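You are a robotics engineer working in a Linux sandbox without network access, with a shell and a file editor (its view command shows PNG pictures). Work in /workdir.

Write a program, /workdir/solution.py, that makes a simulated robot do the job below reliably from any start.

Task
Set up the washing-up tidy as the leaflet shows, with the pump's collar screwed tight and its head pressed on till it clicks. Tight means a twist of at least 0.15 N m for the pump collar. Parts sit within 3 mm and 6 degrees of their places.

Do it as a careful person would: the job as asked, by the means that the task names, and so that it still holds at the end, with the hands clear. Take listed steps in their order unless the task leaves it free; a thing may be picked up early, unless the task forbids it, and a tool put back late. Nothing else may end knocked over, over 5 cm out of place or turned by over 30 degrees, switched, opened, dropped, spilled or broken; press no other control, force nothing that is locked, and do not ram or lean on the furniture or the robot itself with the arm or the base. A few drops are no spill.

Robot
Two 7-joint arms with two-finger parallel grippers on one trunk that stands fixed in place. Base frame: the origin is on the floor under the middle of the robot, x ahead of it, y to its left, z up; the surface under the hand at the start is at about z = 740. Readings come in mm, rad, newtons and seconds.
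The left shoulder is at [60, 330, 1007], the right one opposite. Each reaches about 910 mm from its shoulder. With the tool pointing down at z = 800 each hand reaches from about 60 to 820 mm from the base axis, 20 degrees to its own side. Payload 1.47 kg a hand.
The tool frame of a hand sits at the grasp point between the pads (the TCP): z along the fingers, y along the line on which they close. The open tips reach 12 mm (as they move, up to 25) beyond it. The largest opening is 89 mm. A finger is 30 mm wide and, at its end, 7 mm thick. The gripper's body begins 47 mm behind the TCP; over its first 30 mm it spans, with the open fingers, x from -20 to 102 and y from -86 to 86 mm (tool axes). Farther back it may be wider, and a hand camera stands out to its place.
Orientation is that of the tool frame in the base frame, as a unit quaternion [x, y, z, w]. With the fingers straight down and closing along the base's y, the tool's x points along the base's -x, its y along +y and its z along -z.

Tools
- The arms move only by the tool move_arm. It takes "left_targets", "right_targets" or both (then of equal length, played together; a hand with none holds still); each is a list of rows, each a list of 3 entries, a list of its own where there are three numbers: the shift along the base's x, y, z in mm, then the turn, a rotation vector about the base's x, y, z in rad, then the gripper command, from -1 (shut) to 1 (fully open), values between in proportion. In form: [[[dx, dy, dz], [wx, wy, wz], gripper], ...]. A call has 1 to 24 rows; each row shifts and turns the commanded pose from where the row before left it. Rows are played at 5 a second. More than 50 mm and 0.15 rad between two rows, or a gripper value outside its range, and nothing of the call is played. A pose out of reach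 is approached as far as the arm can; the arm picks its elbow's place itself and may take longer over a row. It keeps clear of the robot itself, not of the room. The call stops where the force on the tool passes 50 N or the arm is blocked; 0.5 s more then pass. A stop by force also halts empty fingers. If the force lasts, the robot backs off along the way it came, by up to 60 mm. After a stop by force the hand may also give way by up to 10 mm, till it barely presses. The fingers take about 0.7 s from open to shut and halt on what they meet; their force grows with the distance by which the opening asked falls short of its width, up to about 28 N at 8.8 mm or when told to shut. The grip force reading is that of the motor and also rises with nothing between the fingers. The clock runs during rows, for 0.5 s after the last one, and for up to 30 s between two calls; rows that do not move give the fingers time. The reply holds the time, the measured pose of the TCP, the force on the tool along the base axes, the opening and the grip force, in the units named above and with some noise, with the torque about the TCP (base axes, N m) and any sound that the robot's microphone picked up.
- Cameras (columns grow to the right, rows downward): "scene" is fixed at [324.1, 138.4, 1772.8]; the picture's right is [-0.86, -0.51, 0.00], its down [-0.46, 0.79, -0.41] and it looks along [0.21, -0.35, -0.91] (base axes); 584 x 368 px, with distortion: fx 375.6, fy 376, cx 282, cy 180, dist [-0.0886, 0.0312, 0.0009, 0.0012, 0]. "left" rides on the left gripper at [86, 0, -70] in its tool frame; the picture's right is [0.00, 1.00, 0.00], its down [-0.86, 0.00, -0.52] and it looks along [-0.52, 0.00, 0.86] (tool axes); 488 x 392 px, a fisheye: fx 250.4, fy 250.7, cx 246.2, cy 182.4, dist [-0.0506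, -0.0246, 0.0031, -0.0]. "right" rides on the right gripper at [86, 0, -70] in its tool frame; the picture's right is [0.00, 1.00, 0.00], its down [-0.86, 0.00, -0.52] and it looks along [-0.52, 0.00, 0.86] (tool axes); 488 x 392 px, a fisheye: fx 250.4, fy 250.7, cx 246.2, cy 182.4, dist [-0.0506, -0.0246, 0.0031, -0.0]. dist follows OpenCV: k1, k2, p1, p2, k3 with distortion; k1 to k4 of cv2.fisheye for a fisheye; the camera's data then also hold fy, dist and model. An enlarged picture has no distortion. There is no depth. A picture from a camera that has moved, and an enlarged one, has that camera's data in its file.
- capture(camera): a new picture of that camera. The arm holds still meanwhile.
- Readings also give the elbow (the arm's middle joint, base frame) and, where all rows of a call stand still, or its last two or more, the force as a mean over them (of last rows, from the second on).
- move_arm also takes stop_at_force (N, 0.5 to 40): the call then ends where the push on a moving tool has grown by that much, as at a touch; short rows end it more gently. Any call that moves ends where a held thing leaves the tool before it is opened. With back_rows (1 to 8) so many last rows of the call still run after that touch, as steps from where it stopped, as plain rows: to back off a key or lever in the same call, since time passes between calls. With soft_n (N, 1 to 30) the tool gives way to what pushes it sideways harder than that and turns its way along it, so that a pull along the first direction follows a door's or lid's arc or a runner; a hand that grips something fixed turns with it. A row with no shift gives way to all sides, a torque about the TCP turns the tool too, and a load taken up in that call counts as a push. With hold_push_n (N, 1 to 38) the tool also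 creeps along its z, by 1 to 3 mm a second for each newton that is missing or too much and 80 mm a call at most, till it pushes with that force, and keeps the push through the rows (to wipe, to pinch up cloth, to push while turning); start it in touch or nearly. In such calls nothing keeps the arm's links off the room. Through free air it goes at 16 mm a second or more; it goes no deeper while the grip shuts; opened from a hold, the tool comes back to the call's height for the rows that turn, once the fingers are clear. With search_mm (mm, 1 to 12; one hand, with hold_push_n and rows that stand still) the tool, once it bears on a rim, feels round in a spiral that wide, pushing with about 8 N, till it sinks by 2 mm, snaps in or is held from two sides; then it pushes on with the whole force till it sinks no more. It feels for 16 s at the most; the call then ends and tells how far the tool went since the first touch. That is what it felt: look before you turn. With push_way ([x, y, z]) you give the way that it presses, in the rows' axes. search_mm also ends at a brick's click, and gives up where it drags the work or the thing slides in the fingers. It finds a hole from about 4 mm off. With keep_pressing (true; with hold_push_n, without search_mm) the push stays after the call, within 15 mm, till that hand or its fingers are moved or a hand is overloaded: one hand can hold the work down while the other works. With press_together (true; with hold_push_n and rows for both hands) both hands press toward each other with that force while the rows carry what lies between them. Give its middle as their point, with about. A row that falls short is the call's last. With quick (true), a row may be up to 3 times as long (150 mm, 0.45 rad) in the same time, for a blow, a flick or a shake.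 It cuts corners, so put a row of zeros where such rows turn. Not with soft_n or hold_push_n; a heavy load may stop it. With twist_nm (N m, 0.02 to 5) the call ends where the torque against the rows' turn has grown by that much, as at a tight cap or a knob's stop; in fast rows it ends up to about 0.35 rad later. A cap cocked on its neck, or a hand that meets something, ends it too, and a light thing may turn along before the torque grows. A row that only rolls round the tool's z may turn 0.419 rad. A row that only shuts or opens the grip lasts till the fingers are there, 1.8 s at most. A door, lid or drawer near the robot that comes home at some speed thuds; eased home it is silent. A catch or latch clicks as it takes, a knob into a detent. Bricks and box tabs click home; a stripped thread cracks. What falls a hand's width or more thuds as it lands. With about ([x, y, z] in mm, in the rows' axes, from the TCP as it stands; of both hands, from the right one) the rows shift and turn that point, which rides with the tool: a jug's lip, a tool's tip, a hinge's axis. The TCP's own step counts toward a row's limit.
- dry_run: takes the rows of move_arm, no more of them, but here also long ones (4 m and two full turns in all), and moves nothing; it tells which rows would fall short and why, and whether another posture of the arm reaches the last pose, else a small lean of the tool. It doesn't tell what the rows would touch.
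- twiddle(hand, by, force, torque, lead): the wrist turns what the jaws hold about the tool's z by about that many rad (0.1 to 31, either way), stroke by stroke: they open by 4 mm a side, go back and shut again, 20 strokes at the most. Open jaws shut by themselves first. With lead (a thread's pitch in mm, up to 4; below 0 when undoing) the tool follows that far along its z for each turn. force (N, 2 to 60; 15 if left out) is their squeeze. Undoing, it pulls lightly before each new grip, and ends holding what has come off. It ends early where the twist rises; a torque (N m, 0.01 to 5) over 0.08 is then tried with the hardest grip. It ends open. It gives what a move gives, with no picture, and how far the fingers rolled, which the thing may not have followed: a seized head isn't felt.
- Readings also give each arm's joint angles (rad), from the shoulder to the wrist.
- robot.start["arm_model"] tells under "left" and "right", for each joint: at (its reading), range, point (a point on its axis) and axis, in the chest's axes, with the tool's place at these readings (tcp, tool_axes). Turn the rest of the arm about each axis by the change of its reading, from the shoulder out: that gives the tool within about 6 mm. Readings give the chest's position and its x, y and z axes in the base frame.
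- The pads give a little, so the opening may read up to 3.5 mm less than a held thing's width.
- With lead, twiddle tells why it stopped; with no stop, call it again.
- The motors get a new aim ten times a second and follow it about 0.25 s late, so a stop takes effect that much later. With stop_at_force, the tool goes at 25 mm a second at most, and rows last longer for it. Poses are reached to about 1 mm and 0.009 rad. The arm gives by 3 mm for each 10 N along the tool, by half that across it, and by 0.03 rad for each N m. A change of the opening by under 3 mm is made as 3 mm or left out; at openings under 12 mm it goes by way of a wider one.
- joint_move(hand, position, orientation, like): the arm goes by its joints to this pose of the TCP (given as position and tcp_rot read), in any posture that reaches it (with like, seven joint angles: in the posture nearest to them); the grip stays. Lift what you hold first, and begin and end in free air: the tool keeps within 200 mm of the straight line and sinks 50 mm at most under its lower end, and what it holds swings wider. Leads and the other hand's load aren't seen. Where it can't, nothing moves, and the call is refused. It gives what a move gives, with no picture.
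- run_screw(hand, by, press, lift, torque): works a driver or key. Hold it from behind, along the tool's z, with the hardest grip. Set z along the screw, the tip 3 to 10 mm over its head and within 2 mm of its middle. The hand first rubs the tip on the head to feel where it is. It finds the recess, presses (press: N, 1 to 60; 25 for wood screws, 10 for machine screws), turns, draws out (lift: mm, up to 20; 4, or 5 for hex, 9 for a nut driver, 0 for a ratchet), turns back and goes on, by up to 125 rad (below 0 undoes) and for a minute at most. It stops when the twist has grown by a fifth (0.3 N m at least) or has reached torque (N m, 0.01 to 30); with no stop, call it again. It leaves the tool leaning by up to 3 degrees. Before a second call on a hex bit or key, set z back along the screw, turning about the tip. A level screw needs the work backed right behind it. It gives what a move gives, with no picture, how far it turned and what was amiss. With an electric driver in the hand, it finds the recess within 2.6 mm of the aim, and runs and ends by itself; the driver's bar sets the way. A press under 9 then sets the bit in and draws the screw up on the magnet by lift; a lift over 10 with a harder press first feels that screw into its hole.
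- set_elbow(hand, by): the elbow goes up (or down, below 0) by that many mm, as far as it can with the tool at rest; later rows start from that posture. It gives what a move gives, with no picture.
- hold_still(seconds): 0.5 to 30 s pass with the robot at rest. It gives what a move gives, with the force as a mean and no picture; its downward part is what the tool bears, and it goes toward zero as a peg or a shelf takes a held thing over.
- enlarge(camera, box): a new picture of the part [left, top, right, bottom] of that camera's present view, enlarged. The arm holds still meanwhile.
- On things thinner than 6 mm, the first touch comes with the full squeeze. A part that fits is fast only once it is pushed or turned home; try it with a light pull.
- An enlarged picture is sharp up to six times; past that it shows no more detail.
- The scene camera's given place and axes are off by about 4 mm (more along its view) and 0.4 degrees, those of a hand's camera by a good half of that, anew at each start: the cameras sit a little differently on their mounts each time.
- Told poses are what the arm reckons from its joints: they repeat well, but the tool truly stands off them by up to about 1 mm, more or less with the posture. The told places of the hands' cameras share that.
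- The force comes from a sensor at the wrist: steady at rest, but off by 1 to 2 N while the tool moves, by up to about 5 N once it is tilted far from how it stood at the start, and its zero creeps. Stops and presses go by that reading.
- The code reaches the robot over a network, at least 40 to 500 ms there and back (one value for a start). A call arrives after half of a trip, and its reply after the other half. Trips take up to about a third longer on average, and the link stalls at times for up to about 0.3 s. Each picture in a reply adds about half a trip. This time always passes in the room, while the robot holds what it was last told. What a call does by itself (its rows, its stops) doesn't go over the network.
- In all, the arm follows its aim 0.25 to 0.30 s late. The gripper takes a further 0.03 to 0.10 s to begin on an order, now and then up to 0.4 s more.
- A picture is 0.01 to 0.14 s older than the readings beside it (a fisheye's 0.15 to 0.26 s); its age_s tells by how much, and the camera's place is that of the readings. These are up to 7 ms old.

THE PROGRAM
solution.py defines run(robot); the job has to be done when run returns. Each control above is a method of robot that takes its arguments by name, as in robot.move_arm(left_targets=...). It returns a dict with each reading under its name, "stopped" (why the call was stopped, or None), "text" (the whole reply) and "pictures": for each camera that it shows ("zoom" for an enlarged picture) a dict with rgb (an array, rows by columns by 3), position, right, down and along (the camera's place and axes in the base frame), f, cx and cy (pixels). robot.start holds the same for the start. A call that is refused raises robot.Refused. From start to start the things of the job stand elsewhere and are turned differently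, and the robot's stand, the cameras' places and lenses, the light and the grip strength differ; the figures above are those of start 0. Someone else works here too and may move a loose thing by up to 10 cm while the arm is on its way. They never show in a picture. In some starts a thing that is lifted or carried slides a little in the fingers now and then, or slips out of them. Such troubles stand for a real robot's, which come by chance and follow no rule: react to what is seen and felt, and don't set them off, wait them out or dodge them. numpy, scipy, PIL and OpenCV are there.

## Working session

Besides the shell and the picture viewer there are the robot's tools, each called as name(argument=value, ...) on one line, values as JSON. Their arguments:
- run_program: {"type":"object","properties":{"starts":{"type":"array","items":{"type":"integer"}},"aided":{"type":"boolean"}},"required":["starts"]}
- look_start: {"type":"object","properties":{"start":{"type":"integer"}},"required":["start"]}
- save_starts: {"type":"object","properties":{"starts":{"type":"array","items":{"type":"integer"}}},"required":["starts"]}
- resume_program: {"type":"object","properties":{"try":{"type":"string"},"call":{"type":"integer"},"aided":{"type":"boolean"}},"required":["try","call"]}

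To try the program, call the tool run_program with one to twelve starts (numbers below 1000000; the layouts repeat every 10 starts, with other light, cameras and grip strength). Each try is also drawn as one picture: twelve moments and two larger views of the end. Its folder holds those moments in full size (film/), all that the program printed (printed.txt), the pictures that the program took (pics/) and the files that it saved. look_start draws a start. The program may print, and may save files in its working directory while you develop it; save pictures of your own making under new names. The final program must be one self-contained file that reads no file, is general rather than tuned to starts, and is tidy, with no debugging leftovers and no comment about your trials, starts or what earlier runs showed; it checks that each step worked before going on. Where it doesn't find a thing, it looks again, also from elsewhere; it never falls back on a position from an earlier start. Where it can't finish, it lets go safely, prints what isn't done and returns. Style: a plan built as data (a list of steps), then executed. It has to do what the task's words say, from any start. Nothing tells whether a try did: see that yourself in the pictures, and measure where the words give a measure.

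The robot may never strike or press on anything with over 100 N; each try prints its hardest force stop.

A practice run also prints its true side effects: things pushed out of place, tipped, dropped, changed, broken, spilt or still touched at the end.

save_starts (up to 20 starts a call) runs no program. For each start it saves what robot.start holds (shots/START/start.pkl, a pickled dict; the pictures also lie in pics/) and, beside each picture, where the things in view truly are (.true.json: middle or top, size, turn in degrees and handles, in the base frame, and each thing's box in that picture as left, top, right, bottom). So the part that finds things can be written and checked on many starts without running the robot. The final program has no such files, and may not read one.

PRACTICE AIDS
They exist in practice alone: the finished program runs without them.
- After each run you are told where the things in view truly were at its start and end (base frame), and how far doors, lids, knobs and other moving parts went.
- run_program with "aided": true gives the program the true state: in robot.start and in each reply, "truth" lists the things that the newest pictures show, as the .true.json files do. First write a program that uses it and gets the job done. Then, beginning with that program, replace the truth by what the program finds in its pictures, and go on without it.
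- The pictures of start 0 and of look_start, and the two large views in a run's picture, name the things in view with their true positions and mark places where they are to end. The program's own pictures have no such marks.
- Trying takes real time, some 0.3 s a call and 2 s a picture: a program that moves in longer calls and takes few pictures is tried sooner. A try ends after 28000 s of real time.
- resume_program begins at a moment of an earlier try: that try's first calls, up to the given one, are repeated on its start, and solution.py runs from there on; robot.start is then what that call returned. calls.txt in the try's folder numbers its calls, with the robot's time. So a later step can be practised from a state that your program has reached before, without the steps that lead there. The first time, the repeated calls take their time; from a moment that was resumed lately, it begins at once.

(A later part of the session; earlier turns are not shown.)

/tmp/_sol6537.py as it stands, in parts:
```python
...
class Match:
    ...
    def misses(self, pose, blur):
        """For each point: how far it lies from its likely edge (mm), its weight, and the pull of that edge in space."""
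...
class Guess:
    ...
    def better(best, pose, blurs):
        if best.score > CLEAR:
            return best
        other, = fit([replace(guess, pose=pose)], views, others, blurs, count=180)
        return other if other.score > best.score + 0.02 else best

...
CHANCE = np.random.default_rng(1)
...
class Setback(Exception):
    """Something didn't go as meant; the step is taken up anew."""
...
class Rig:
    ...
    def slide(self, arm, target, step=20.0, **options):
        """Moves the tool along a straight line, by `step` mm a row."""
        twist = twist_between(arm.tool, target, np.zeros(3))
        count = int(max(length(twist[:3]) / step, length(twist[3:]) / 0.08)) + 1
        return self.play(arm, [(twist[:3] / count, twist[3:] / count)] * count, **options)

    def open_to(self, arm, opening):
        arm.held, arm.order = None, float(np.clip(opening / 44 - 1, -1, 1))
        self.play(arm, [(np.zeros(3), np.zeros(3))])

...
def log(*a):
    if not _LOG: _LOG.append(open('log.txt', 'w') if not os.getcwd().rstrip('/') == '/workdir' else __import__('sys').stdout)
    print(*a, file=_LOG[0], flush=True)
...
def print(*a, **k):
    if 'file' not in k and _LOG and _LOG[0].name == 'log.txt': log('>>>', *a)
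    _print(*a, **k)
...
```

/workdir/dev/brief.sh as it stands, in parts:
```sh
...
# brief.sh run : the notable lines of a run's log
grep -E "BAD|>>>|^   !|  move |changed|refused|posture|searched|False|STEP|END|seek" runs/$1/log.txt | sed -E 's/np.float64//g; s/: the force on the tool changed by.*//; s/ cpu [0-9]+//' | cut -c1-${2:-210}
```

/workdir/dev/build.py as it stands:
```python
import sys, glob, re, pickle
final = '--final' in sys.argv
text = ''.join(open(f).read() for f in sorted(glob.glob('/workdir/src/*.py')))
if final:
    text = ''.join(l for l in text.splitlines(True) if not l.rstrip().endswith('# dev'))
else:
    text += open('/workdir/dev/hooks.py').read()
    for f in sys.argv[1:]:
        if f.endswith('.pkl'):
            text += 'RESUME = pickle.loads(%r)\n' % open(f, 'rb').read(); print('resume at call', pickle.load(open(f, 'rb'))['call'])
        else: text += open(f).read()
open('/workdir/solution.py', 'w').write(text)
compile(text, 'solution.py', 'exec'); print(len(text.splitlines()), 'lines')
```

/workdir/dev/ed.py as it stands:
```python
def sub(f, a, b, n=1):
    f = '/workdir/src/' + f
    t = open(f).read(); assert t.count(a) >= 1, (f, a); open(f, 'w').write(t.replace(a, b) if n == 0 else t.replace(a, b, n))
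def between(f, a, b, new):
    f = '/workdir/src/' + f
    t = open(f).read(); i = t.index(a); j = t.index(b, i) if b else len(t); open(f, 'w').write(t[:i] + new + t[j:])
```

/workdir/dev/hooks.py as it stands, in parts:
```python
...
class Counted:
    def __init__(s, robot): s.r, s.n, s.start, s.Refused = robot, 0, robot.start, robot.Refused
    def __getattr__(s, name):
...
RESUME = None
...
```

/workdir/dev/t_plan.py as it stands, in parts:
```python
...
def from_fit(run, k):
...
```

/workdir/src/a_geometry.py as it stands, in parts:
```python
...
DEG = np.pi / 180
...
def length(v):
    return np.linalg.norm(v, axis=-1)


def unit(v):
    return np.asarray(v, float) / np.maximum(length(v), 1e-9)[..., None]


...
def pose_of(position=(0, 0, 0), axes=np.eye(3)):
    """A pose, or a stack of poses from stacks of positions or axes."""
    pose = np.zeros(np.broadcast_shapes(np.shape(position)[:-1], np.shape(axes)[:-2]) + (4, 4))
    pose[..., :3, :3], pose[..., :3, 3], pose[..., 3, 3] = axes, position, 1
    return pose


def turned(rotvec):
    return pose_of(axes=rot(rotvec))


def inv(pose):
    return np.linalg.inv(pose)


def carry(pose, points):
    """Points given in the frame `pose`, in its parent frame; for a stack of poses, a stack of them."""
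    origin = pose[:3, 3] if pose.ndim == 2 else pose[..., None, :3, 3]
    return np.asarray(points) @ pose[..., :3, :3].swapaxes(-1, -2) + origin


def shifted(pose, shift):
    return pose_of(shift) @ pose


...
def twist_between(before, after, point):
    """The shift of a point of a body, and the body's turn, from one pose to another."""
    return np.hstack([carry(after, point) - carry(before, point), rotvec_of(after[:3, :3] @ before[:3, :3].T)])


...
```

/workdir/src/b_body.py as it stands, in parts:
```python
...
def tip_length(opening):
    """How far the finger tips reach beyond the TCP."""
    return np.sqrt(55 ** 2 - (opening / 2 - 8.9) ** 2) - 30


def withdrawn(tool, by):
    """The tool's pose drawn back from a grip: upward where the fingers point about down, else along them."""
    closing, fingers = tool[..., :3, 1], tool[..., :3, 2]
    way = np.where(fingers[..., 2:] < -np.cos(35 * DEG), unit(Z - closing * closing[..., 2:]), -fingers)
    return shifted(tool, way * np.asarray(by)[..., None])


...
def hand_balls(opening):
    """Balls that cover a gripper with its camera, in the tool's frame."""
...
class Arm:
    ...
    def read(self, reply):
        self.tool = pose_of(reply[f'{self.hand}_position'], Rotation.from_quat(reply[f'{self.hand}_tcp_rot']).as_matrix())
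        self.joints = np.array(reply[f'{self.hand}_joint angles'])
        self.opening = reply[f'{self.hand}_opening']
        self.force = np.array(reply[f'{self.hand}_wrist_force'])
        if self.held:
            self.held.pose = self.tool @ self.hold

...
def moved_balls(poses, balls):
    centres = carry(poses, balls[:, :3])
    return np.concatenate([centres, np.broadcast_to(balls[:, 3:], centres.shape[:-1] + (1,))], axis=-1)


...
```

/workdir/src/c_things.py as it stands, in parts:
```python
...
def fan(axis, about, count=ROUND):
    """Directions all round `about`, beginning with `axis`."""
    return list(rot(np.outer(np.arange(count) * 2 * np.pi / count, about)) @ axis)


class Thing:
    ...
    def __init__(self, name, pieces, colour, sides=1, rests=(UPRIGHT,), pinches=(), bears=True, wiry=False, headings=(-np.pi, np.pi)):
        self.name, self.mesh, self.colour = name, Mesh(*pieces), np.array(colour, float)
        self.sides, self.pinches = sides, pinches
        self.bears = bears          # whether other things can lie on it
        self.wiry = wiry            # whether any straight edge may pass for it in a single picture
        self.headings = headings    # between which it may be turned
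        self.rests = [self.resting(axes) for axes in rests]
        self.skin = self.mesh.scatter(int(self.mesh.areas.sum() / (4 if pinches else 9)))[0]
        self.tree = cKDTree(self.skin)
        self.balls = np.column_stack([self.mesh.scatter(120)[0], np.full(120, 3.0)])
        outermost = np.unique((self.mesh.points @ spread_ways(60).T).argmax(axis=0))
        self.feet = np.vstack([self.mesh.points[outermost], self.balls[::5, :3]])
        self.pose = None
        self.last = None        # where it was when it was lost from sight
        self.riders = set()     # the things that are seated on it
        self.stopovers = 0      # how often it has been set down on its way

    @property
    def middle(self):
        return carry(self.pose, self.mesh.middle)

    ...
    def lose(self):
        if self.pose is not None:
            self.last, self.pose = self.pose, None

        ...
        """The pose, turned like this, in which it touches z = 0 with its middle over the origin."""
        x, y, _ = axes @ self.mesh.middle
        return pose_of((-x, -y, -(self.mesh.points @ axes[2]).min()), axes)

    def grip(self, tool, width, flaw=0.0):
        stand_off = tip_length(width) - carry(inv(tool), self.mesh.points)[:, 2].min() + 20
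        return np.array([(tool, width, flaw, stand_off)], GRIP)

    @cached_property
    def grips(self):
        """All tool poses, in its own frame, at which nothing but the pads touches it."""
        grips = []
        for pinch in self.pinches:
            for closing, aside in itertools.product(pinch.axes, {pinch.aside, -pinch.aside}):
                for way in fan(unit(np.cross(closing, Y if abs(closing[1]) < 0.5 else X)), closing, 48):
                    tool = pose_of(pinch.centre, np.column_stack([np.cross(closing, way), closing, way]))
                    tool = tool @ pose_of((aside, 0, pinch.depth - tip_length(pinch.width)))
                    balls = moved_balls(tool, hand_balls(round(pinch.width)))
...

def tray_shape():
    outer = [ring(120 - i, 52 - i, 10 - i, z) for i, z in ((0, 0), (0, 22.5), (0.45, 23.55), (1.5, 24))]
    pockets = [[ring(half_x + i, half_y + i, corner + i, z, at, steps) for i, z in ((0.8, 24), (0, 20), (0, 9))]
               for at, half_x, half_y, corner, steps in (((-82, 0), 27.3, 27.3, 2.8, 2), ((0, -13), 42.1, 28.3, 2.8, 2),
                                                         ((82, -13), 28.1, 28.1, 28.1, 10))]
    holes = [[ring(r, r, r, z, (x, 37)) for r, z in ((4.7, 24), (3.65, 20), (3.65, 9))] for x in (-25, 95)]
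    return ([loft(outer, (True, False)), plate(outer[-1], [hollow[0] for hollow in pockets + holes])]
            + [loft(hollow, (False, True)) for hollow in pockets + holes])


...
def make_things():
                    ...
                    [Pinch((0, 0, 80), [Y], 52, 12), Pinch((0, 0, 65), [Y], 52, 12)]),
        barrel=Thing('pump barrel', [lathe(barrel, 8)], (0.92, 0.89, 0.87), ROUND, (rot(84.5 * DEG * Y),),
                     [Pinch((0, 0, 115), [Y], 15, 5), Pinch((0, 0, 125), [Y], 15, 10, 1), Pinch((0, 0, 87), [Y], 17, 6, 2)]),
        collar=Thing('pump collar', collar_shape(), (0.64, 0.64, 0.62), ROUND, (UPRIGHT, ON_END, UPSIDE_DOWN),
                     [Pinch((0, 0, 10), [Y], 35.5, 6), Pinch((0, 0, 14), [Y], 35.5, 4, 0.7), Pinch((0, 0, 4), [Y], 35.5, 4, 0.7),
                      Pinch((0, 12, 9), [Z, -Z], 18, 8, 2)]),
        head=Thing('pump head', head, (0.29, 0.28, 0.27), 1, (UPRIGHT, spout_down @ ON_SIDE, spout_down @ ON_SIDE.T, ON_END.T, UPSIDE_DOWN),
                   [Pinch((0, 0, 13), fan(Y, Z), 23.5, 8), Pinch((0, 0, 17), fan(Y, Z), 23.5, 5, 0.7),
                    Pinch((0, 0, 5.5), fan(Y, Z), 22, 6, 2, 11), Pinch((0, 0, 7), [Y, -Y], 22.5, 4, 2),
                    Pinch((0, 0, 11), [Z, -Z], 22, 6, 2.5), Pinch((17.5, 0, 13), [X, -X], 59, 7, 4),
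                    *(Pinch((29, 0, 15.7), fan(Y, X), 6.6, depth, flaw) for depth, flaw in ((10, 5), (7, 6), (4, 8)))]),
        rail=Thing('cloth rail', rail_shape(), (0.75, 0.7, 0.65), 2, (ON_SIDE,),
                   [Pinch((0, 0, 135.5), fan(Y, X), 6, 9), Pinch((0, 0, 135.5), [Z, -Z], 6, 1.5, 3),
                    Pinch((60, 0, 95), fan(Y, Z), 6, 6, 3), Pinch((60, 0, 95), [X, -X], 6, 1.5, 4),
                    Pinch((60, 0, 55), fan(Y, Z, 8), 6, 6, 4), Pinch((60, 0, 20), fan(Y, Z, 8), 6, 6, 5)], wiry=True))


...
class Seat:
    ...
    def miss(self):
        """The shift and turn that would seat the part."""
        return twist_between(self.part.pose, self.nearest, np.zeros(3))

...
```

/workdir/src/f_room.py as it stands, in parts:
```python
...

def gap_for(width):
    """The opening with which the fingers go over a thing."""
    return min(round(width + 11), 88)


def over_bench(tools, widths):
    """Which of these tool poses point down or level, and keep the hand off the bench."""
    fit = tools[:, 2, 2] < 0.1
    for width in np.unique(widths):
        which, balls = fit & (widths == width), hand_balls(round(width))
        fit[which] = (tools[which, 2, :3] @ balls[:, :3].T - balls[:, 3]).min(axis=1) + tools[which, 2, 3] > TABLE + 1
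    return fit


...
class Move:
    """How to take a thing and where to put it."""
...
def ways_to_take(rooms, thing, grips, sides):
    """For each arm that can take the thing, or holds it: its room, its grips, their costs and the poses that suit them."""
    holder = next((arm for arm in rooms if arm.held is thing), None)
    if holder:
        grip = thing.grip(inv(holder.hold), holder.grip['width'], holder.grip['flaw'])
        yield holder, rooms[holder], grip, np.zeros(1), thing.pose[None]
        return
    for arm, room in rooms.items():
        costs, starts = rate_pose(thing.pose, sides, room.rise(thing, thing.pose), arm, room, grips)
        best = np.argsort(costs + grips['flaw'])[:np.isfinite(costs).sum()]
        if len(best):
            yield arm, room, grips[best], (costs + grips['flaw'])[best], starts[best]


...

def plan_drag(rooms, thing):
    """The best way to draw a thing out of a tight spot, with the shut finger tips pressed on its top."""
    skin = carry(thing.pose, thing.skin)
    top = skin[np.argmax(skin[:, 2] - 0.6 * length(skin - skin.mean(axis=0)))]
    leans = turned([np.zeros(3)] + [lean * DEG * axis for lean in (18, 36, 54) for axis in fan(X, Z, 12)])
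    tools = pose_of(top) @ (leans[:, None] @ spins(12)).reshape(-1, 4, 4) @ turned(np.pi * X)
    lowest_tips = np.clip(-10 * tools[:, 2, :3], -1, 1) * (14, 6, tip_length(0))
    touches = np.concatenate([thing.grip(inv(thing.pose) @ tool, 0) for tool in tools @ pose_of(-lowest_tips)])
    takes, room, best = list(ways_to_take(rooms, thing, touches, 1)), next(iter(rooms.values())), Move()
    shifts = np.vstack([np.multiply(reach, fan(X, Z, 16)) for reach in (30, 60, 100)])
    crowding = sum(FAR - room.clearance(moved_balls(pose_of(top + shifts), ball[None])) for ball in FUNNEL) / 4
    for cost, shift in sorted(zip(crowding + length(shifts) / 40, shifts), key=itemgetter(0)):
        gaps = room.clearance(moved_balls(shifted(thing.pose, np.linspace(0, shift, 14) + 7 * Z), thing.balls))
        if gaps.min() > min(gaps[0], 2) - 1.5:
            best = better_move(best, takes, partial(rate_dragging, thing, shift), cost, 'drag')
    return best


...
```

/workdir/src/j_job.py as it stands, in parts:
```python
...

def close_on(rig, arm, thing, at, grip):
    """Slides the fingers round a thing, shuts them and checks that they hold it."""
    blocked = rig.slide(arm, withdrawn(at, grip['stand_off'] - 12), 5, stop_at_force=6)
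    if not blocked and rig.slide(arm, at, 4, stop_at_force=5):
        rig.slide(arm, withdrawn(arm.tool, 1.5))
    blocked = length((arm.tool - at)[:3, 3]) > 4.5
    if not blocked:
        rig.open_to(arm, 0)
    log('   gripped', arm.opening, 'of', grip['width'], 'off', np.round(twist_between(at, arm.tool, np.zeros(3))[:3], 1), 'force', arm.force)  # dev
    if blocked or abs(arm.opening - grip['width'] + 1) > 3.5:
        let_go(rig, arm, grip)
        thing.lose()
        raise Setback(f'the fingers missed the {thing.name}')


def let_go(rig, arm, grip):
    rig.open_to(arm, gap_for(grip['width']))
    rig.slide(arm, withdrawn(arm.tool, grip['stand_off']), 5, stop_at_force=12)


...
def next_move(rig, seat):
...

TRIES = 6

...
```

```bash
cd /workdir && export OMP_NUM_THREADS=1 OPENBLAS_NUM_THREADS=1 && grep -n "CHANCE" src/a_geometry.py && cat > /tmp/e.py <<'E'
exec(open('/workdir/dev/ed.py').read())
sub('c_things.py', '''        self.stopovers = 0      # how often it has been set down on its way
''', '''        self.stopovers = 0      # how often it has been set down on its way
        self.misses = []        # the grips with which the fingers have missed it
''')
between('c_things.py', '''    @cached_property
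    def grips(self):''', '''

def tray_shape''', '''    def doubt(self, grips):
        """An extra cost for those grips that are like one that has missed."""
        return sum((3 * (np.abs(grips['tool'] - miss['tool'])[:, :3, :3].max(axis=(1, 2)) < 0.3) for miss in self.misses), np.zeros(len(grips)))

    def gap_to(self, tool, opening):
        """The narrowest gap between it and a hand with this pose in its own frame."""
        balls = moved_balls(tool, hand_balls(opening))
        return (self.tree.query(balls[:, :3], distance_upper_bound=30)[0] - balls[:, 3]).min()

    @cached_property
    def grips(self):
        """All tool poses, in its own frame, at which the open fingers clear it and nothing but the shut pads touches it."""
        grips = []
        for pinch in self.pinches:
            for closing, aside in itertools.product(pinch.axes, {pinch.aside, -pinch.aside}):
                for way in fan(unit(np.cross(closing, Y if abs(closing[1]) < 0.5 else X)), closing, 48):
                    tool = pose_of(pinch.centre, np.column_stack([np.cross(closing, way), closing, way]))
                    tool = tool @ pose_of((aside, 0, pinch.depth - tip_length(pinch.width)))
                    if self.gap_to(tool, round(pinch.width)) > -0.9 and self.gap_to(tool, gap_for(pinch.width)) > 1.8:
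                        grips.append(self.grip(tool, pinch.width, pinch.flaw))
        return np.concatenate(grips)
''')
sub('c_things.py', "22, 6, 2, 11)", "22, 6, 2, 12)")
between('f_room.py', 'def gap_for(width):', 'def over_bench', '')
sub('b_body.py', 'def withdrawn(tool, by):', '''def gap_for(width):
    """The opening with which the fingers go over a thing."""
    return min(round(width + 11), 88)


def withdrawn(tool, by):''')
sub('f_room.py', '''        best = np.argsort(costs + grips['flaw'])[:np.isfinite(costs).sum()]
        if len(best):
            yield arm, room, grips[best], (costs + grips['flaw'])[best], starts[best]
''', '''        costs = costs + grips['flaw'] + thing.doubt(grips)
        best = np.argsort(costs)[:np.isfinite(costs).sum()]
        if len(best):
            yield arm, room, grips[best], costs[best], starts[best]
''')
between('f_room.py', 'def plan_drag(rooms, thing):', '    shifts = np.vstack([np.multiply(reach', '''def touches(thing, count=1500):
    """Tool poses, drawn by chance, in which the shut finger tips rest on a thing's top; the nearer its middle, the better."""
    skin = carry(thing.pose, thing.skin)
    flaws = 0.6 * length(skin - skin.mean(axis=0)) - skin[:, 2]
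    spots = CHANCE.choice(np.flatnonzero(flaws < flaws.min() + 10), count)
    leans, rolls = CHANCE.normal(0, 30 * DEG, (count, 3)) * (1, 1, 0), CHANCE.uniform(0, 2 * np.pi, (count, 1)) * Z
    tools = pose_of(skin[spots]) @ turned(leans) @ turned(rolls) @ turned(np.pi * X)
    tools = inv(thing.pose) @ tools @ pose_of(np.clip(10 * tools[:, 2, :3], -1, 1) * (14, 6, tip_length(0)))
    return np.concatenate([thing.grip(tool, 0, flaw) for tool, flaw in zip(tools, (flaws[spots] - flaws.min()) / 2)
                           if thing.gap_to(tool, 0) > -2.5])


def plan_drag(rooms, thing):
    """The best way to draw a thing out of a tight spot, with the shut finger tips pressed on its top."""
    takes, room, best = list(ways_to_take(rooms, thing, touches(thing), 1)), next(iter(rooms.values())), Move()
''')
sub('f_room.py', "moved_balls(pose_of(top + shifts), ball[None])", "moved_balls(pose_of(top + shifts), ball[None])")
sub('f_room.py', "    shifts = np.vstack([np.multiply(reach", "    top = np.append(thing.middle[:2], carry(thing.pose, thing.feet)[:, 2].max())\n    shifts = np.vstack([np.multiply(reach")
between('j_job.py', 'def close_on(rig', 'def let_go', '''def slide_in(rig, arm, at, grip):
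    """Slides the open fingers in to the pose `at`, a little higher where they catch; tells whether they got there."""
    if not rig.slide(arm, withdrawn(at, grip['stand_off'] - 12), 5, stop_at_force=6):
        for goal in (at, shifted(at, 2.5 * Z)):
            if rig.slide(arm, goal, 4, stop_at_force=5):
                rig.slide(arm, shifted(arm.tool, 1.5 * Z))
            if length((arm.tool - at)[:3, 3]) < 4.5:
                return True
    return False


def close_on(rig, arm, thing, at, grip):
    """Slides the fingers round a thing, shuts them and checks that they hold it."""
    there = slide_in(rig, arm, at, grip)
    if there:
        rig.open_to(arm, 0)
    log('   gripped', arm.opening, 'of', grip['width'], 'off', np.round(twist_between(at, arm.tool, np.zeros(3))[:3], 1), 'force', arm.force)  # dev
    if not there or abs(arm.opening - grip['width'] + 1) > 3.5:
        let_go(rig, arm, grip)
        thing.misses.append(grip)
        thing.lose()
        raise Setback(f'the fingers missed the {thing.name}')


''')
sub('j_job.py', 'TRIES = 6', 'TRIES = 8')
E
python3 /tmp/e.py && python3 dev/build.py && cat > /tmp/a.py <<'E'
import sys; sys.argv=['x']
exec(open('/workdir/dev/t_why.py').read())
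rig,thing,pose,views=from_fit('021_start31',56); thing.pose=pose
for k,t in vars(rig.things).items():
    if t.pinches:
        t0=time.time(); G=t.grips; print(k,{(float(w),float(f)):int(((G['width']==w)&(G['flaw']==f)).sum()) for w,f in set(zip(G['width'],G['flaw']))},round(time.time()-t0,1))
for _ in range(4):
    thing.pose=pose; t0=time.time()
    try: next_move(rig,rig.seats.head)
    except Setback as e: print(e)
    print(time.time()-t0)
rig,thing,pose,views=from_fit('021_start39',63); thing.pose=pose
for _ in range(3):
    m=next_move(rig,rig.seats.head); print(thing.gap_to(m.grip['tool'],33)); thing.misses.append(m.grip)
E
python3 /tmp/a.py; cat dev/load.py | head
```

```text
[681.72  20.71 771.86]
left tilt 54 az 60 cam -49 True [np.float64(1.5), np.float64(4.0), np.float64(8.4)] 40 5.705248715778657 inf [ 0.78  1.23 -0.06  0.8  -0.86  1.46 -0.03]
left tilt 45 az 60 cam -52 True [np.float64(1.1), np.float64(3.8), np.float64(5.8)] 40 4.79451297424165 3.150308775377765 [ 0.73  1.13 -0.05  0.92 -0.75  1.34 -0.07]
left tilt 54 az 60 cam 131 False [np.float64(1.5), np.float64(4.0), np.float64(8.4)] 40 inf inf [ 0.78  1.23 -0.06  0.8  -0.86  1.46  3.11]
left tilt 45 az 60 cam 128 False [np.float64(1.1), np.float64(3.8), np.float64(5.8)] 40 inf inf [ 0.73  1.13 -0.05  0.92 -0.75  1.34  3.07]
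left tilt 45 az -0 cam 90 True [np.float64(-0.3), np.float64(2.4), np.float64(18.2)] 33 inf inf [ 0.53  0.71 -0.06  1.72 -1.57  0.31 -2.76]
left tilt 36 az 60 cam -55 True [np.float64(-0.9), np.float64(-0.3), np.float64(1.6)] 40 inf 1.2366889873787206 [ 0.68  1.05 -0.04  1.01 -0.62  1.25 -0.14]
left tilt 45 az 60 cam -30 True [np.float64(-1.3), np.float64(-2.3), np.float64(12.4)] 40 inf inf [ 0.74  1.2  -0.05  0.8  -0.73  1.38  0.43]
left tilt 45 az 30 cam -60 True [np.float64(-1.4), np.float64(-0.3), np.float64(16.8)] 40 inf inf [ 0.69  0.83 -0.06  1.51 -1.06  0.79  0.39]
right tilt 54 az 60 cam -49 True [np.float64(1.5), np.float64(4.0), np.float64(8.4)] 40 6.165226197665502 inf [ 0.41  0.75  0.05  1.68  1.81  0.47 -0.15]
right tilt 45 az 60 cam -52 True [np.float64(1.1), np.float64(3.8), np.float64(5.8)] 40 5.333457311577211 3.9391105003033133 [0.43 0.75 0.07 1.64 1.42 0.35 0.24]
right tilt 54 az 60 cam 131 False [np.float64(1.5), np.float64(4.0), np.float64(8.4)] 40 inf inf [0.41 0.75 0.05 1.68 1.81 0.47 2.99]
right tilt 45 az 60 cam 128 False [np.float64(1.1), np.float64(3.8), np.float64(5.8)] 40 inf inf [ 0.43  0.75  0.07  1.64  1.42  0.35 -2.9 ]
right tilt 45 az -0 cam 90 True [np.float64(-0.3), np.float64(2.4), np.float64(18.2)] 40 inf inf [ 0.61  0.76 -0.07  1.64 -1.43  0.35  0.3 ]
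right tilt 36 az 60 cam 125 True [np.float64(-0.9), np.float64(-0.3), np.float64(1.6)] 40 inf inf [ 0.44  0.76  0.08  1.62  0.91  0.34 -2.42]
right tilt 36 az 60 cam -55 True [np.float64(-0.9), np.float64(-0.3), np.float64(1.6)] 40 inf 1.6334945260101161 [0.44 0.76 0.08 1.62 0.91 0.34 0.72]
right tilt 45 az 60 cam -30 True [np.float64(-1.3), np.float64(-2.3), np.float64(12.4)] 40 inf inf [ 0.41  0.76  0.07  1.63  1.41  0.37 -0.3 ]
import sys, glob, os
text = ''.join(open(f).read() for f in sorted(glob.glob('/workdir/src/*.py'))) + open('/workdir/dev/hooks.py').read()
open('/tmp/_sol%d.py' % os.getpid() + '','w').write(text)
exec(compile(text, '/tmp/_sol%d.py' % os.getpid() + '', 'exec'))
class FakeRobot:
    Refused = RuntimeError
    def __init__(s, n): s.start = pickle.load(open(f'/workdir/shots/{n}/start.pkl', 'rb'))  File "/tmp/e.py", line 44
    """Whether a fit has the thing's edges and colour, in a place where it can be."""
                                  ^
SyntaxError: unterminated string literal (detected at line 44)
```

```bash
cd /workdir; export OMP_NUM_THREADS=1 OPENBLAS_NUM_THREADS=1; grep -n "^CHANCE" src/*.py; cat > /tmp/e.py <<'E'
exec(open('/workdir/dev/ed.py').read())
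sub('c_things.py', '''        self.stopovers = 0      # how often it has been set down on its way
''', '''        self.stopovers = 0      # how often it has been set down on its way
        self.misses = []        # the grips with which the fingers have missed it
''')
between('c_things.py', '''    @cached_property
    def grips(self):''', '''

def tray_shape''', '''    def doubt(self, grips):
        """An extra cost for those grips that are like one that has missed."""
        return sum((3 * (np.abs(grips['tool'] - miss['tool'])[:, :3, :3].max(axis=(1, 2)) < 0.3) for miss in self.misses), np.zeros(len(grips)))

    def gap_to(self, tool, opening):
        """The narrowest gap between it and a hand with this pose in its own frame."""
        balls = moved_balls(tool, hand_balls(opening))
        return (self.tree.query(balls[:, :3], distance_upper_bound=30)[0] - balls[:, 3]).min()

    @cached_property
    def grips(self):
        """All tool poses, in its own frame, at which the open fingers clear it and nothing but the shut pads touches it."""
        grips = []
        for pinch in self.pinches:
            for closing, aside in itertools.product(pinch.axes, {pinch.aside, -pinch.aside}):
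                for way in fan(unit(np.cross(closing, Y if abs(closing[1]) < 0.5 else X)), closing, 48):
                    tool = pose_of(pinch.centre, np.column_stack([np.cross(closing, way), closing, way]))
                    tool = tool @ pose_of((aside, 0, pinch.depth - tip_length(pinch.width)))
                    if self.gap_to(tool, round(pinch.width)) > -0.9 and self.gap_to(tool, gap_for(pinch.width)) > 1.8:
                        grips.append(self.grip(tool, pinch.width, pinch.flaw))
        return np.concatenate(grips)
''')
sub('c_things.py', "22, 6, 2, 11)", "22, 6, 2, 12)")
between('f_room.py', 'def gap_for(width):', 'def over_bench', '')
sub('b_body.py', 'def withdrawn(tool, by):', '''def gap_for(width):
    """The opening with which the fingers go over a thing."""
    return min(round(width + 11), 88)


def withdrawn(tool, by):''')
sub('f_room.py', '''        best = np.argsort(costs + grips['flaw'])[:np.isfinite(costs).sum()]
        if len(best):
            yield arm, room, grips[best], (costs + grips['flaw'])[best], starts[best]
''', '''        costs = costs + grips['flaw'] + thing.doubt(grips)
        best = np.argsort(costs)[:np.isfinite(costs).sum()]
        if len(best):
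            yield arm, room, grips[best], costs[best], starts[best]
''')
between('f_room.py', 'def plan_drag(rooms, thing):', '    shifts = np.vstack([np.multiply(reach', '''def touches(thing, count=1500):
    """Tool poses, drawn by chance, in which the shut finger tips rest on a thing's top; the nearer its middle, the better."""
    skin = carry(thing.pose, thing.skin)
    flaws = 0.6 * length(skin - skin.mean(axis=0)) - skin[:, 2]
    spots = CHANCE.choice(np.flatnonzero(flaws < flaws.min() + 10), count)
    leans, rolls = CHANCE.normal(0, 30 * DEG, (count, 3)) * (1, 1, 0), CHANCE.uniform(0, 2 * np.pi, (count, 1)) * Z
    tools = pose_of(skin[spots]) @ turned(leans) @ turned(rolls) @ turned(np.pi * X)
    tools = inv(thing.pose) @ tools @ pose_of(np.clip(10 * tools[:, 2, :3], -1, 1) * (14, 6, tip_length(0)))
    return np.concatenate([thing.grip(tool, 0, flaw) for tool, flaw in zip(tools, (flaws[spots] - flaws.min()) / 2)
                           if thing.gap_to(tool, 0) > -2.5])


def plan_drag(rooms, thing):
    """The best way to draw a thing out of a tight spot, with the shut finger tips pressed on its top."""
    takes, room, best = list(ways_to_take(rooms, thing, touches(thing), 1)), next(iter(rooms.values())), Move()
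''')
sub('f_room.py', "    shifts = np.vstack([np.multiply(reach", "    top = np.append(thing.middle[:2], carry(thing.pose, thing.feet)[:, 2].max())\n    shifts = np.vstack([np.multiply(reach")
between('j_job.py', 'def close_on(rig', 'def let_go', '''def slide_in(rig, arm, at, grip):
    """Slides the open fingers in to the pose `at`, a little higher where they catch; tells whether they got there."""
    if not rig.slide(arm, withdrawn(at, grip['stand_off'] - 12), 5, stop_at_force=6):
        for goal in (at, shifted(at, 2.5 * Z)):
            if rig.slide(arm, goal, 4, stop_at_force=5):
                rig.slide(arm, shifted(arm.tool, 1.5 * Z))
            if length((arm.tool - at)[:3, 3]) < 4.5:
                return True
    return False


def close_on(rig, arm, thing, at, grip):
    """Slides the fingers round a thing, shuts them and checks that they hold it."""
    there = slide_in(rig, arm, at, grip)
    if there:
        rig.open_to(arm, 0)
    log('   gripped', arm.opening, 'of', grip['width'], 'off', np.round(twist_between(at, arm.tool, np.zeros(3))[:3], 1), 'force', arm.force)  # dev
    if not there or abs(arm.opening - grip['width'] + 1) > 3.5:
        let_go(rig, arm, grip)
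        thing.misses.append(grip)
        thing.lose()
        raise Setback(f'the fingers missed the {thing.name}')


''')
sub('j_job.py', 'TRIES = 6', 'TRIES = 8')
E
python3 /tmp/e.py && python3 dev/build.py; cat > /tmp/a.py <<'E'
import sys; sys.argv=['x']
exec(open('/workdir/dev/t_why.py').read())
rig,thing,pose,views=from_fit('021_start31',56); thing.pose=pose
for k,t in vars(rig.things).items():
    if t.pinches:
        t0=time.time(); G=t.grips; print(k,{(float(w),float(f)):int(((G['width']==w)&(G['flaw']==f)).sum()) for w,f in sorted(set(zip(G['width'],G['flaw'])))},round(time.time()-t0,1))
for _ in range(4):
    thing.pose=pose; t0=time.time()
    try: next_move(rig,rig.seats.head)
    except Setback as e: print(e)
    print(time.time()-t0)
rig,thing,pose,views=from_fit('021_start39',63); thing.pose=pose
for _ in range(3):
    m=next_move(rig,rig.seats.head); print(thing.gap_to(m.grip['tool'],33)); thing.misses.append(m.grip)
E
python3 /tmp/a.py
```

```text
src/e_search.py:9:CHANCE = np.random.default_rng(1)
2196 lines
cradle {(34.0, 2.0): 24, (52.0, 0.0): 26, (52.0, 0.5): 27, (54.0, 1.0): 48} 0.1
dish {(8.7, 1.5): 14, (26.0, 2.0): 78, (54.0, 0.0): 48, (54.0, 0.5): 48} 0.1
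brush {(34.0, 1.0): 35, (42.0, 0.0): 48} 0.1
flask {(52.0, 0.0): 69} 0.1
barrel {(15.0, 0.0): 7, (15.0, 1.0): 24, (17.0, 2.0): 24} 0.1
collar {(18.0, 2.0): 96, (35.5, 0.0): 48, (35.5, 0.7): 96} 0.1
head {(6.6, 5.0): 206, (6.6, 6.0): 218, (6.6, 8.0): 246, (22.0, 2.0): 1362, (22.0, 2.5): 96, (22.5, 2.0): 96, (23.5, 0.0): 454, (23.5, 0.7): 492, (59.0, 4.0): 96} 2.3
rail {(6.0, 0.0): 734, (6.0, 3.0): 779, (6.0, 4.0): 351, (6.0, 5.0): 269} 1.2
  move pump head left cost 40.1 w 0 flaw 3.7 drag | tilt 37 az 51 cam -63 -> tilt 37 az 51 cam -63 at [644. -80. 772.] up [ 0.  0. -1.]
3.111466646194458
  move pump head right cost 39.1 w 0 flaw 2.6 drag | tilt 24 az 20 cam -81 -> tilt 24 az 20 cam -81 at [652.  13. 772.] up [ 0.  0. -1.]
3.0668044090270996
  move pump head left cost 40.8 w 0 flaw 1.3 drag | tilt 42 az 42 cam 75 -> tilt 42 az 42 cam 75 at [654.  24. 772.] up [ 0.  0. -1.]
3.3962323665618896
  move pump head left cost 35.1 w 0 flaw 2.2 drag | tilt 30 az -56 cam -130 -> tilt 30 az -56 cam -130 at [644. -80. 772.] up [ 0.  0. -1.]
2.922390937805176
  move pump head right cost 9.3 w 22 flaw 2.0 seat | tilt 59 az 93 cam 81 -> tilt 30 az -15 cam 165 at [560.  91. 903.] up [0. 0. 1.]
2.313522361133378
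  move pump head right cost 12.3 w 22 flaw 2.0 seat | tilt 59 az 93 cam 81 -> tilt 30 az -15 cam 165 at [560.  91. 903.] up [0. 0. 1.]
2.313522361133378
  move pump head right cost 13.9 w 22 flaw 2.0 seat | tilt 44 az 95 cam -95 -> tilt 45 az -15 cam -15 at [560.  91. 903.] up [0. 0. 1.]
3.888491153025157
```

```bash
cd /workdir; python3 dev/build.py runs/021_start31/state7.pkl
```

```text
resume at call 286
2197 lines
```

resume_program(try="021_start31", call=373)

```text
start 31: the program crashed; ended at 755 s after 0 calls; force stops 0; side effects: none; picture: runs/026_start31/film.png
truly, at the start (base frame, mm): sponge cradle middle [492.0, -235.0, 771.0], turned 97.0 degrees; brush dish middle [616.0, -205.0, 763.0], turned -90.0 degrees; palm brush middle [698.0, -176.0, 786.0], turned -84.0 degrees; square flask middle [585.0, 205.0, 810.0], turned -5.0 degrees; pump barrel middle [651.0, 195.0, 823.0], turned -90.0 degrees; cloth rail middle [704.0, 0.0, 823.0], turned -90.0 degrees; pump collar middle [742.0, 175.0, 749.0], turned 40.0 degrees; pump head middle [672.0, 29.0, 761.0], turned 88.0 degrees; tidy tray middle [561.0, 10.0, 762.0], turned -90.0 degrees; tidy parts board middle [586.0, 10.0, 767.0], turned -90.0 degrees
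truly, at the end (base frame, mm): sponge cradle middle [548.0, 11.0, 780.0], turned -90.0 degrees; brush dish middle [549.0, -72.0, 772.0], turned 146.0 degrees; palm brush middle [550.0, -71.0, 800.0], turned 13.0 degrees; square flask middle [561.0, 92.0, 819.0], turned 2.0 degrees; pump barrel middle [561.0, 92.0, 843.0], turned 44.0 degrees; cloth rail middle [704.0, 0.0, 823.0], turned -90.0 degrees; pump collar middle [561.0, 92.0, 876.0], turned -61.0 degrees; pump head middle [682.0, 30.0, 761.0], turned 94.0 degrees
Traceback (most recent call last):
  File "solution.py", line 2106, in run
    rig = Rig(robot)
  File "solution.py", line 1407, in __init__
    self.arms = [Arm(hand, robot.start) for hand in ('left', 'right')]
                 ~~~^^^^^^^^^^^^^^^^^^^
  File "solution.py", line 258, in __init__
    self.hand, self.lens = hand, start['pictures'][hand]
                                 ~~~~~~~~~~~~~~~~~^^^^^^
KeyError: 'left'
```

```bash
cd /workdir; cut -c1-170 runs/026_start31/log.txt | sed -E 's/: the force on the tool changed by.*//' | head -70; python3 dev/build.py runs/021_start39/state7.pkl
```

```text
resume at call 314
2197 linescut: runs/026_start31/log.txt: No such file or directory
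```

resume_program(try="021_start39", call=458)

```text
start 39: the program crashed; ended at 899 s after 0 calls; force stops 0; side effects: none; picture: runs/027_start39/film.png
truly, at the start (base frame, mm): sponge cradle middle [444.0, 2.0, 770.0], turned -113.0 degrees; brush dish middle [616.0, -205.0, 763.0], turned -90.0 degrees; palm brush middle [671.0, -140.0, 786.0], turned -90.0 degrees; square flask middle [629.0, 370.0, 766.0], turned 75.0 degrees; pump barrel middle [651.0, 195.0, 823.0], turned -90.0 degrees; cloth rail middle [704.0, 0.0, 823.0], turned -90.0 degrees; pump collar middle [709.0, 212.0, 759.0], turned -3.0 degrees; pump head middle [666.0, 37.0, 761.0], turned -90.0 degrees; tidy tray middle [561.0, 10.0, 762.0], turned -90.0 degrees; tidy parts board middle [586.0, 10.0, 767.0], turned -90.0 degrees
truly, at the end (base frame, mm): sponge cradle middle [548.0, 11.0, 780.0], turned -90.0 degrees; brush dish middle [548.0, -72.0, 772.0], turned -120.0 degrees; palm brush middle [548.0, -72.0, 800.0], turned -96.0 degrees; square flask middle [561.0, 92.0, 819.0], turned 91.0 degrees; pump barrel middle [562.0, 92.0, 843.0], turned 2.0 degrees; cloth rail middle [704.0, 0.0, 823.0], turned -90.0 degrees; pump collar middle [561.0, 92.0, 876.0], turned -105.0 degrees; pump head middle [637.0, -224.0, 758.0], turned -175.0 degrees
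Traceback (most recent call last):
  File "solution.py", line 2106, in run
    rig = Rig(robot)
  File "solution.py", line 1407, in __init__
    self.arms = [Arm(hand, robot.start) for hand in ('left', 'right')]
                 ~~~^^^^^^^^^^^^^^^^^^^
  File "solution.py", line 258, in __init__
    self.hand, self.lens = hand, start['pictures'][hand]
                                 ~~~~~~~~~~~~~~~~~^^^^^^
KeyError: 'left'
```

```bash
cd /workdir; cut -c1-170 runs/027_start39/log.txt | sed -E 's/: the force on the tool changed by.*//' | head -50
```

```text
cut: runs/027_start39/log.txt: No such file or directory
```

```bash
cd /workdir; python3 - <<'E'
t=open('dev/hooks.py').read()
t=t.replace("robot, 0, robot.start, robot.Refused","robot, 0, {**RESUME['start'], 'pictures': RESUME['lens']} if RESUME else robot.start, robot.Refused")
open('dev/hooks.py','w').write(t)
E
python3 dev/build.py runs/021_start31/state7.pkl
```

```text
resume at call 286
2197 lines
```

resume_program(try="021_start31", call=373)

```text
start 31: the program ran to its end; ended at 1046 s after 155 calls; force stops 0; side effects: none; picture: runs/028_start31/film.png
truly, at the start (base frame, mm): sponge cradle middle [492.0, -235.0, 771.0], turned 97.0 degrees; brush dish middle [616.0, -205.0, 763.0], turned -90.0 degrees; palm brush middle [698.0, -176.0, 786.0], turned -84.0 degrees; square flask middle [585.0, 205.0, 810.0], turned -5.0 degrees; pump barrel middle [651.0, 195.0, 823.0], turned -90.0 degrees; cloth rail middle [704.0, 0.0, 823.0], turned -90.0 degrees; pump collar middle [742.0, 175.0, 749.0], turned 40.0 degrees; pump head middle [672.0, 29.0, 761.0], turned 88.0 degrees; tidy tray middle [561.0, 10.0, 762.0], turned -90.0 degrees; tidy parts board middle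 [586.0, 10.0, 767.0], turned -90.0 degrees
truly, at the end (base frame, mm): sponge cradle middle [548.0, 11.0, 780.0], turned -90.0 degrees; brush dish middle [549.0, -72.0, 772.0], turned 146.0 degrees; palm brush middle [550.0, -71.0, 800.0], turned 13.0 degrees; square flask middle [561.0, 92.0, 819.0], turned 1.0 degrees; pump barrel middle [561.0, 92.0, 843.0], turned 44.0 degrees; cloth rail middle [598.0, -25.0, 828.0], turned -90.0 degrees; pump collar middle [561.0, 92.0, 876.0], turned -62.0 degrees; pump head middle [561.0, 75.0, 914.0], turned -90.0 degrees
The washing-up tidy is set up.
```

```bash
cd /workdir; cut -c1-150 runs/028_start31/log.txt | sed -E 's/: the force on the tool changed by.*//' | head -70; python3 dev/build.py runs/021_start39/state7.pkl
```

```text
start
STEP 7 press the pump head on till it clicks call 287 t 755.8 cpu 1
  move pump head left cost 17.8 w 7 flaw 8.0 set down | tilt 33 az 26 cam -85 -> tilt 33 az 163 cam 53 at [528. 253. 754.] up [0. 0. 1.]
   [0] pump head mid [680.4  29.8 761.2] tilt 179.9 yaw 94.2 score 0.70 [0.69 0.73] share [0.82 1.  ] moved 9.6 {t4 s0.49 g99 c0.52 | t180 s0.70 g188 
   changed [ 9.54  0.96 -0.07 -0.05  3.14 -0.  ]
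  move pump head right cost 32.9 w 0 flaw 1.1 drag | tilt 30 az 56 cam 138 -> tilt 30 az 56 cam 138 at [652.  12. 772.] up [ 0. -0. -1.]
   [1] pump head mid [680.8  29.5 761.4] tilt 179.9 yaw 94.0 score 0.72 [0.72 0.76] share [0.91 0.72] moved 0.5 {t180 s0.73 g171 c0.60 | t180 s0.73 g1
   bears at [ 0.1 -0.2  0.  -0.1  0.  -0.4] force [-0.2  0.4  0.2]
  seek pump head [([670.0, 32.0, 761.0], 0.34), ([507.0, 43.0, 800.0], 0.28), ([680.0, 18.0, 779.0], 0.27)]
   [2] pump head mid [669.1  32.6 761.7] tilt 131.3 yaw 93.5 score 0.81 [0.86 0.79] share [1.   0.98] moved -1.0 {t132 s0.80 g259 c0.79 | t132 s0.80 g
  move pump head right cost 104.5 w 22 flaw 2.0 set down | tilt 14 az 25 cam 162 -> tilt 37 az 105 cam 105 at [ 622. -232.  776.] up [ 0. -0. -1.]
   [3] pump head mid [669.7  32.8 762. ] tilt 132.6 yaw 93.4 score 0.80 [0.78 0.83] share [1. 1.] moved 0.7 {t133 s0.81 g256 c0.76 | t133 s0.81 g256 c
   gripped 21.9 of 22.0 off [-0.9 -0.2  0.4] force [ 0.   0.2 -0.3]
   [4] pump head mid [669.9  33.  797.6] tilt 131.9 yaw 92.9 score 0.74 [0.85 0.68] share [0.54 0.75] moved 0.7 
  move pump head right cost 102.4 w 22 flaw 2.0 set down | tilt 13 az 30 cam 161 -> tilt 38 az 105 cam 105 at [ 622. -232.  776.] up [ 0. -0. -1.]
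   bears at [ 0.1  0.4 -1.1 -0.3  0.2  0.1] force [-0.1  0.1  0.1]
  move pump head left cost 23.6 w 22 flaw 2.0 set down | tilt 22 az -31 cam 150 -> tilt 68 az 61 cam 68 at [495. 239. 767.] up [0.5 0.9 0. ]
   [5] pump head mid [ 633.9 -219.6  761.6] tilt 179.9 yaw 44.5 score 0.80 [0.81 0.81] share [1. 1.] moved 1.9 {t180 s0.79 g250 c0.69 | t180 s0.79 g25
   gripped 22.8 of 22.0 off [ 0.5 -0.2 -0.3] force [ 0.5 -1.   0. ]
   [6] pump head mid [ 634.2 -219.5  787.9] tilt 179.7 yaw 44.7 score 0.82 [0.85 0.82] share [0.82 0.56] moved 1.2 
  move pump head left cost 20.2 w 22 flaw 2.0 set down | tilt 22 az -30 cam 150 -> tilt 68 az 61 cam 68 at [495. 239. 767.] up [0.5 0.9 0. ]
   bears at [-0.6 -0.1 -3.2 -0.  -0.4  0.1] force [ 0.3 -0.5  0.5]
  move pump head left cost 9.4 w 22 flaw 2.0 seat | tilt 60 az -116 cam -123 -> tilt 30 az -15 cam 165 at [559.  93. 904.] up [0. 0. 1.]
   [7] pump head mid [515.7 243.2 758.7] tilt 88.2 yaw -26.2 score 0.80 [0.75 0.88] share [1.   0.81] moved 3.1 {t88 s0.80 g214 c0.68 | t88 s0.80 g214
   gripped 22.8 of 22.0 off [ 0.4 -0.1 -0.4] force [ 2.  -1.   1.3]
   [8] pump head mid [515.2 243.6 784.7] tilt 90.0 yaw -26.0 score 0.80 [0.78 0.88] share [0.67 0.52] moved 0.7 
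  move pump head left cost 4.7 w 22 flaw 2.0 seat | tilt 58 az -113 cam -125 -> tilt 32 az -15 cam 164 at [559.  93. 904.] up [0. 0. 1.]
   [9] pump head mid [558.5  74.7 934.6] tilt 1.2 yaw -90.5 score 0.86 [0.87 0.88] share [0.89 0.53] moved 1.1 
   [10] pump barrel mid [560.   92.2 845. ] tilt 0.0 yaw 45.1 score 0.66 [0.73 0.69] share [0.16 0.28] moved 1.1 
   miss [  1.1   0.1 -19.1  -0.3   1.2   0.3]
   bears at [ 0.1  0.   5.1  0.1 -0.1 -0.2] force [-0.1 -1.4  0.4]
   push [ 0.2 -0.2  0.1] [-0.9  1.2  3.8] 0
   push [ 0.  -0.2 -0.1] [-1.3  1.7  7.4] 0
   push [ 1.1 -0.2 -0.4] [-1.9  2.  10.6] 0
   push [ 0.4 -0.5 -1.2] [-1.1  1.7 12.8] 0
   ! call 396 t 968 move_arm   HEARD  snap
   push [ 0.2 -0.2 -5.8] [-0.5  0.3 11.5] 1
   ease [-1.1  0.5 -5.1] [ 1.7 -0.5  3.6]
   ease [-1.2  0.4 -5.1] [ 1.1 -0.2  2. ]
   [11] pump head mid [560.3  74.5 916.1] tilt 2.2 yaw -90.1 score 0.90 [0.92 0.91] share [0.92 0.94] moved 2.0 
   [12] pump barrel mid [560.3  91.8 846.2] tilt 0.0 yaw 45.7 score 0.66 [0.7  0.76] share [0.07 0.15] moved 1.3 
   seated miss [ 0.2  0.2  1.1  1.7 -1.4 -0. ] True
STEP 8 point the spout at the cradle call 404 t 978.4 cpu 47
STEP 9 stand the cloth rail in its holes call 404 t 978.4 cpu 47
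  move cloth rail right cost 1.1 w 6 flaw 0.0 seat | tilt 15 az 0 cam 90 -> tilt 15 az -0 cam 90 at [597. -25. 759.] up [0. 0. 1.]
   [13] cloth rail mid [703.2   0.3 822.8] tilt 0.2 yaw -90.3 score 0.65 [0.77 0.55] share [0.79 0.72] moved 0.8 {t0 s0.60 g361 c0.63 | t1 s0.60 g356 
   gripped 5.7 of 6.0 off [ 0.4 -0.4 -0.3] force [0.  0.2 0.2]
   [14] cloth rail mid [702.4   0.5 878.2] tilt 0.4 yaw -90.4 score 0.65 [0.72 0.58] share [0.9  0.58] moved 0.5 
  move cloth rail right cost 0.9 w 6 flaw 0.0 seat | tilt 15 az -0 cam 90 -> tilt 15 az -0 cam 90 at [597. -25. 759.] up [0. 0. 1.]
   [15] cloth rail mid [598.2 -24.  853.7] tilt 0.0 yaw -89.9 score 0.74 [0.83 0.63] share [0.92 0.59] moved 1.9 
   [16] tray mid [560.9  10.9 762.3] tilt 0.0 yaw -90.5 score 0.67 [0.62 0.74] share [0.31 0.49] moved 1.4 
   miss [ -0.5  -0.3 -25.2   0.   -0.   -0.6]
   bears at [ 0.8  0.5  0.2 -0.1 -0.1  0.2] force [0.  0.3 0.3]
   [17] cloth rail mid [597.8 -23.7 828.9] tilt 0.1 yaw -90.3 score 0.75 [0.81 0.71] share [0.91 0.88] moved 0.8 
   [18] tray mid [560.8  11.6 763.2] tilt 0.1 yaw -90.1 score 0.59 [0.64 0.6 ] share [0.32 0.44] moved 1.2 
   seated miss [ 0.   0.2  0.6 -0.1 -0.   0.2] True
STEP 10 check that all still sits call 434 t 1030.5 cpu 60
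   [19] cloth rail mid [597.2 -24.3 827.6] tilt 0.4 yaw -90.0 score 0.65 [0.72 0.59] share [0.91 0.74] moved 1.6 
   [20] pump head mid [561.6  76.1 915.4] tilt 2.1 yaw -89.8 score 0.79 [0.76 0.83] share [0.56 1.  ] moved 1.8 
   [21] flask mid [561.6  93.7 817.5] tilt 0.2 yaw 179.9 score 0.51 [0.4  0.61] share [0.39 0.56] moved 4.2 
   [22] palm brush mid [548.7 -71.  801.2] tilt 0.2 yaw -147.3 score 0.51 [0.47 0.57] share [0.78 0.74] moved 1.2 
   [23] brush dish mid [547.5 -71.1 772.6] tilt 0.0 yaw -76.1 score 0.77 [0.75 0.84] share [0.41 0.44] moved 0.9 
   [24] sponge cradle mid [546.9  11.6 780.3] tilt 0.3 yaw 89.7 score 0.56 [0.5  0.62] share [0.61 0.86] moved 1.2 
   [25] tray mid [561.4  11.  762.5] tilt 0.3 yaw -90.1 score 0.55 [0.5  0.61] share [0.47 0.59] moved 1.2 
   final sponge cradle [ 1.4 -0.6 -0.  -0.1  0.3  0.2] True False
   final brush dish [ 0.7  0.2 -0.4  0.  -0.   0. ] True False
   final palm brush [-1.4 -0.2 -0.7 -0.   0.2 -0. ] True False
   final flask [-0.  -0.9  2.2 -0.2  0.  -0. ] True False
   final pump head [-0.7 -0.1 -1.3  1.7 -1.3 -0.4] True False
   final cloth rail [ 0.7  0.3  0.9  0.1  0.4 -0.2] True False
resume at call 314
2197 lines
```

```bash
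cd /workdir; python3 dev/build.py; cp -r src old/src_$(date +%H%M)
```

```text
2196 lines
```

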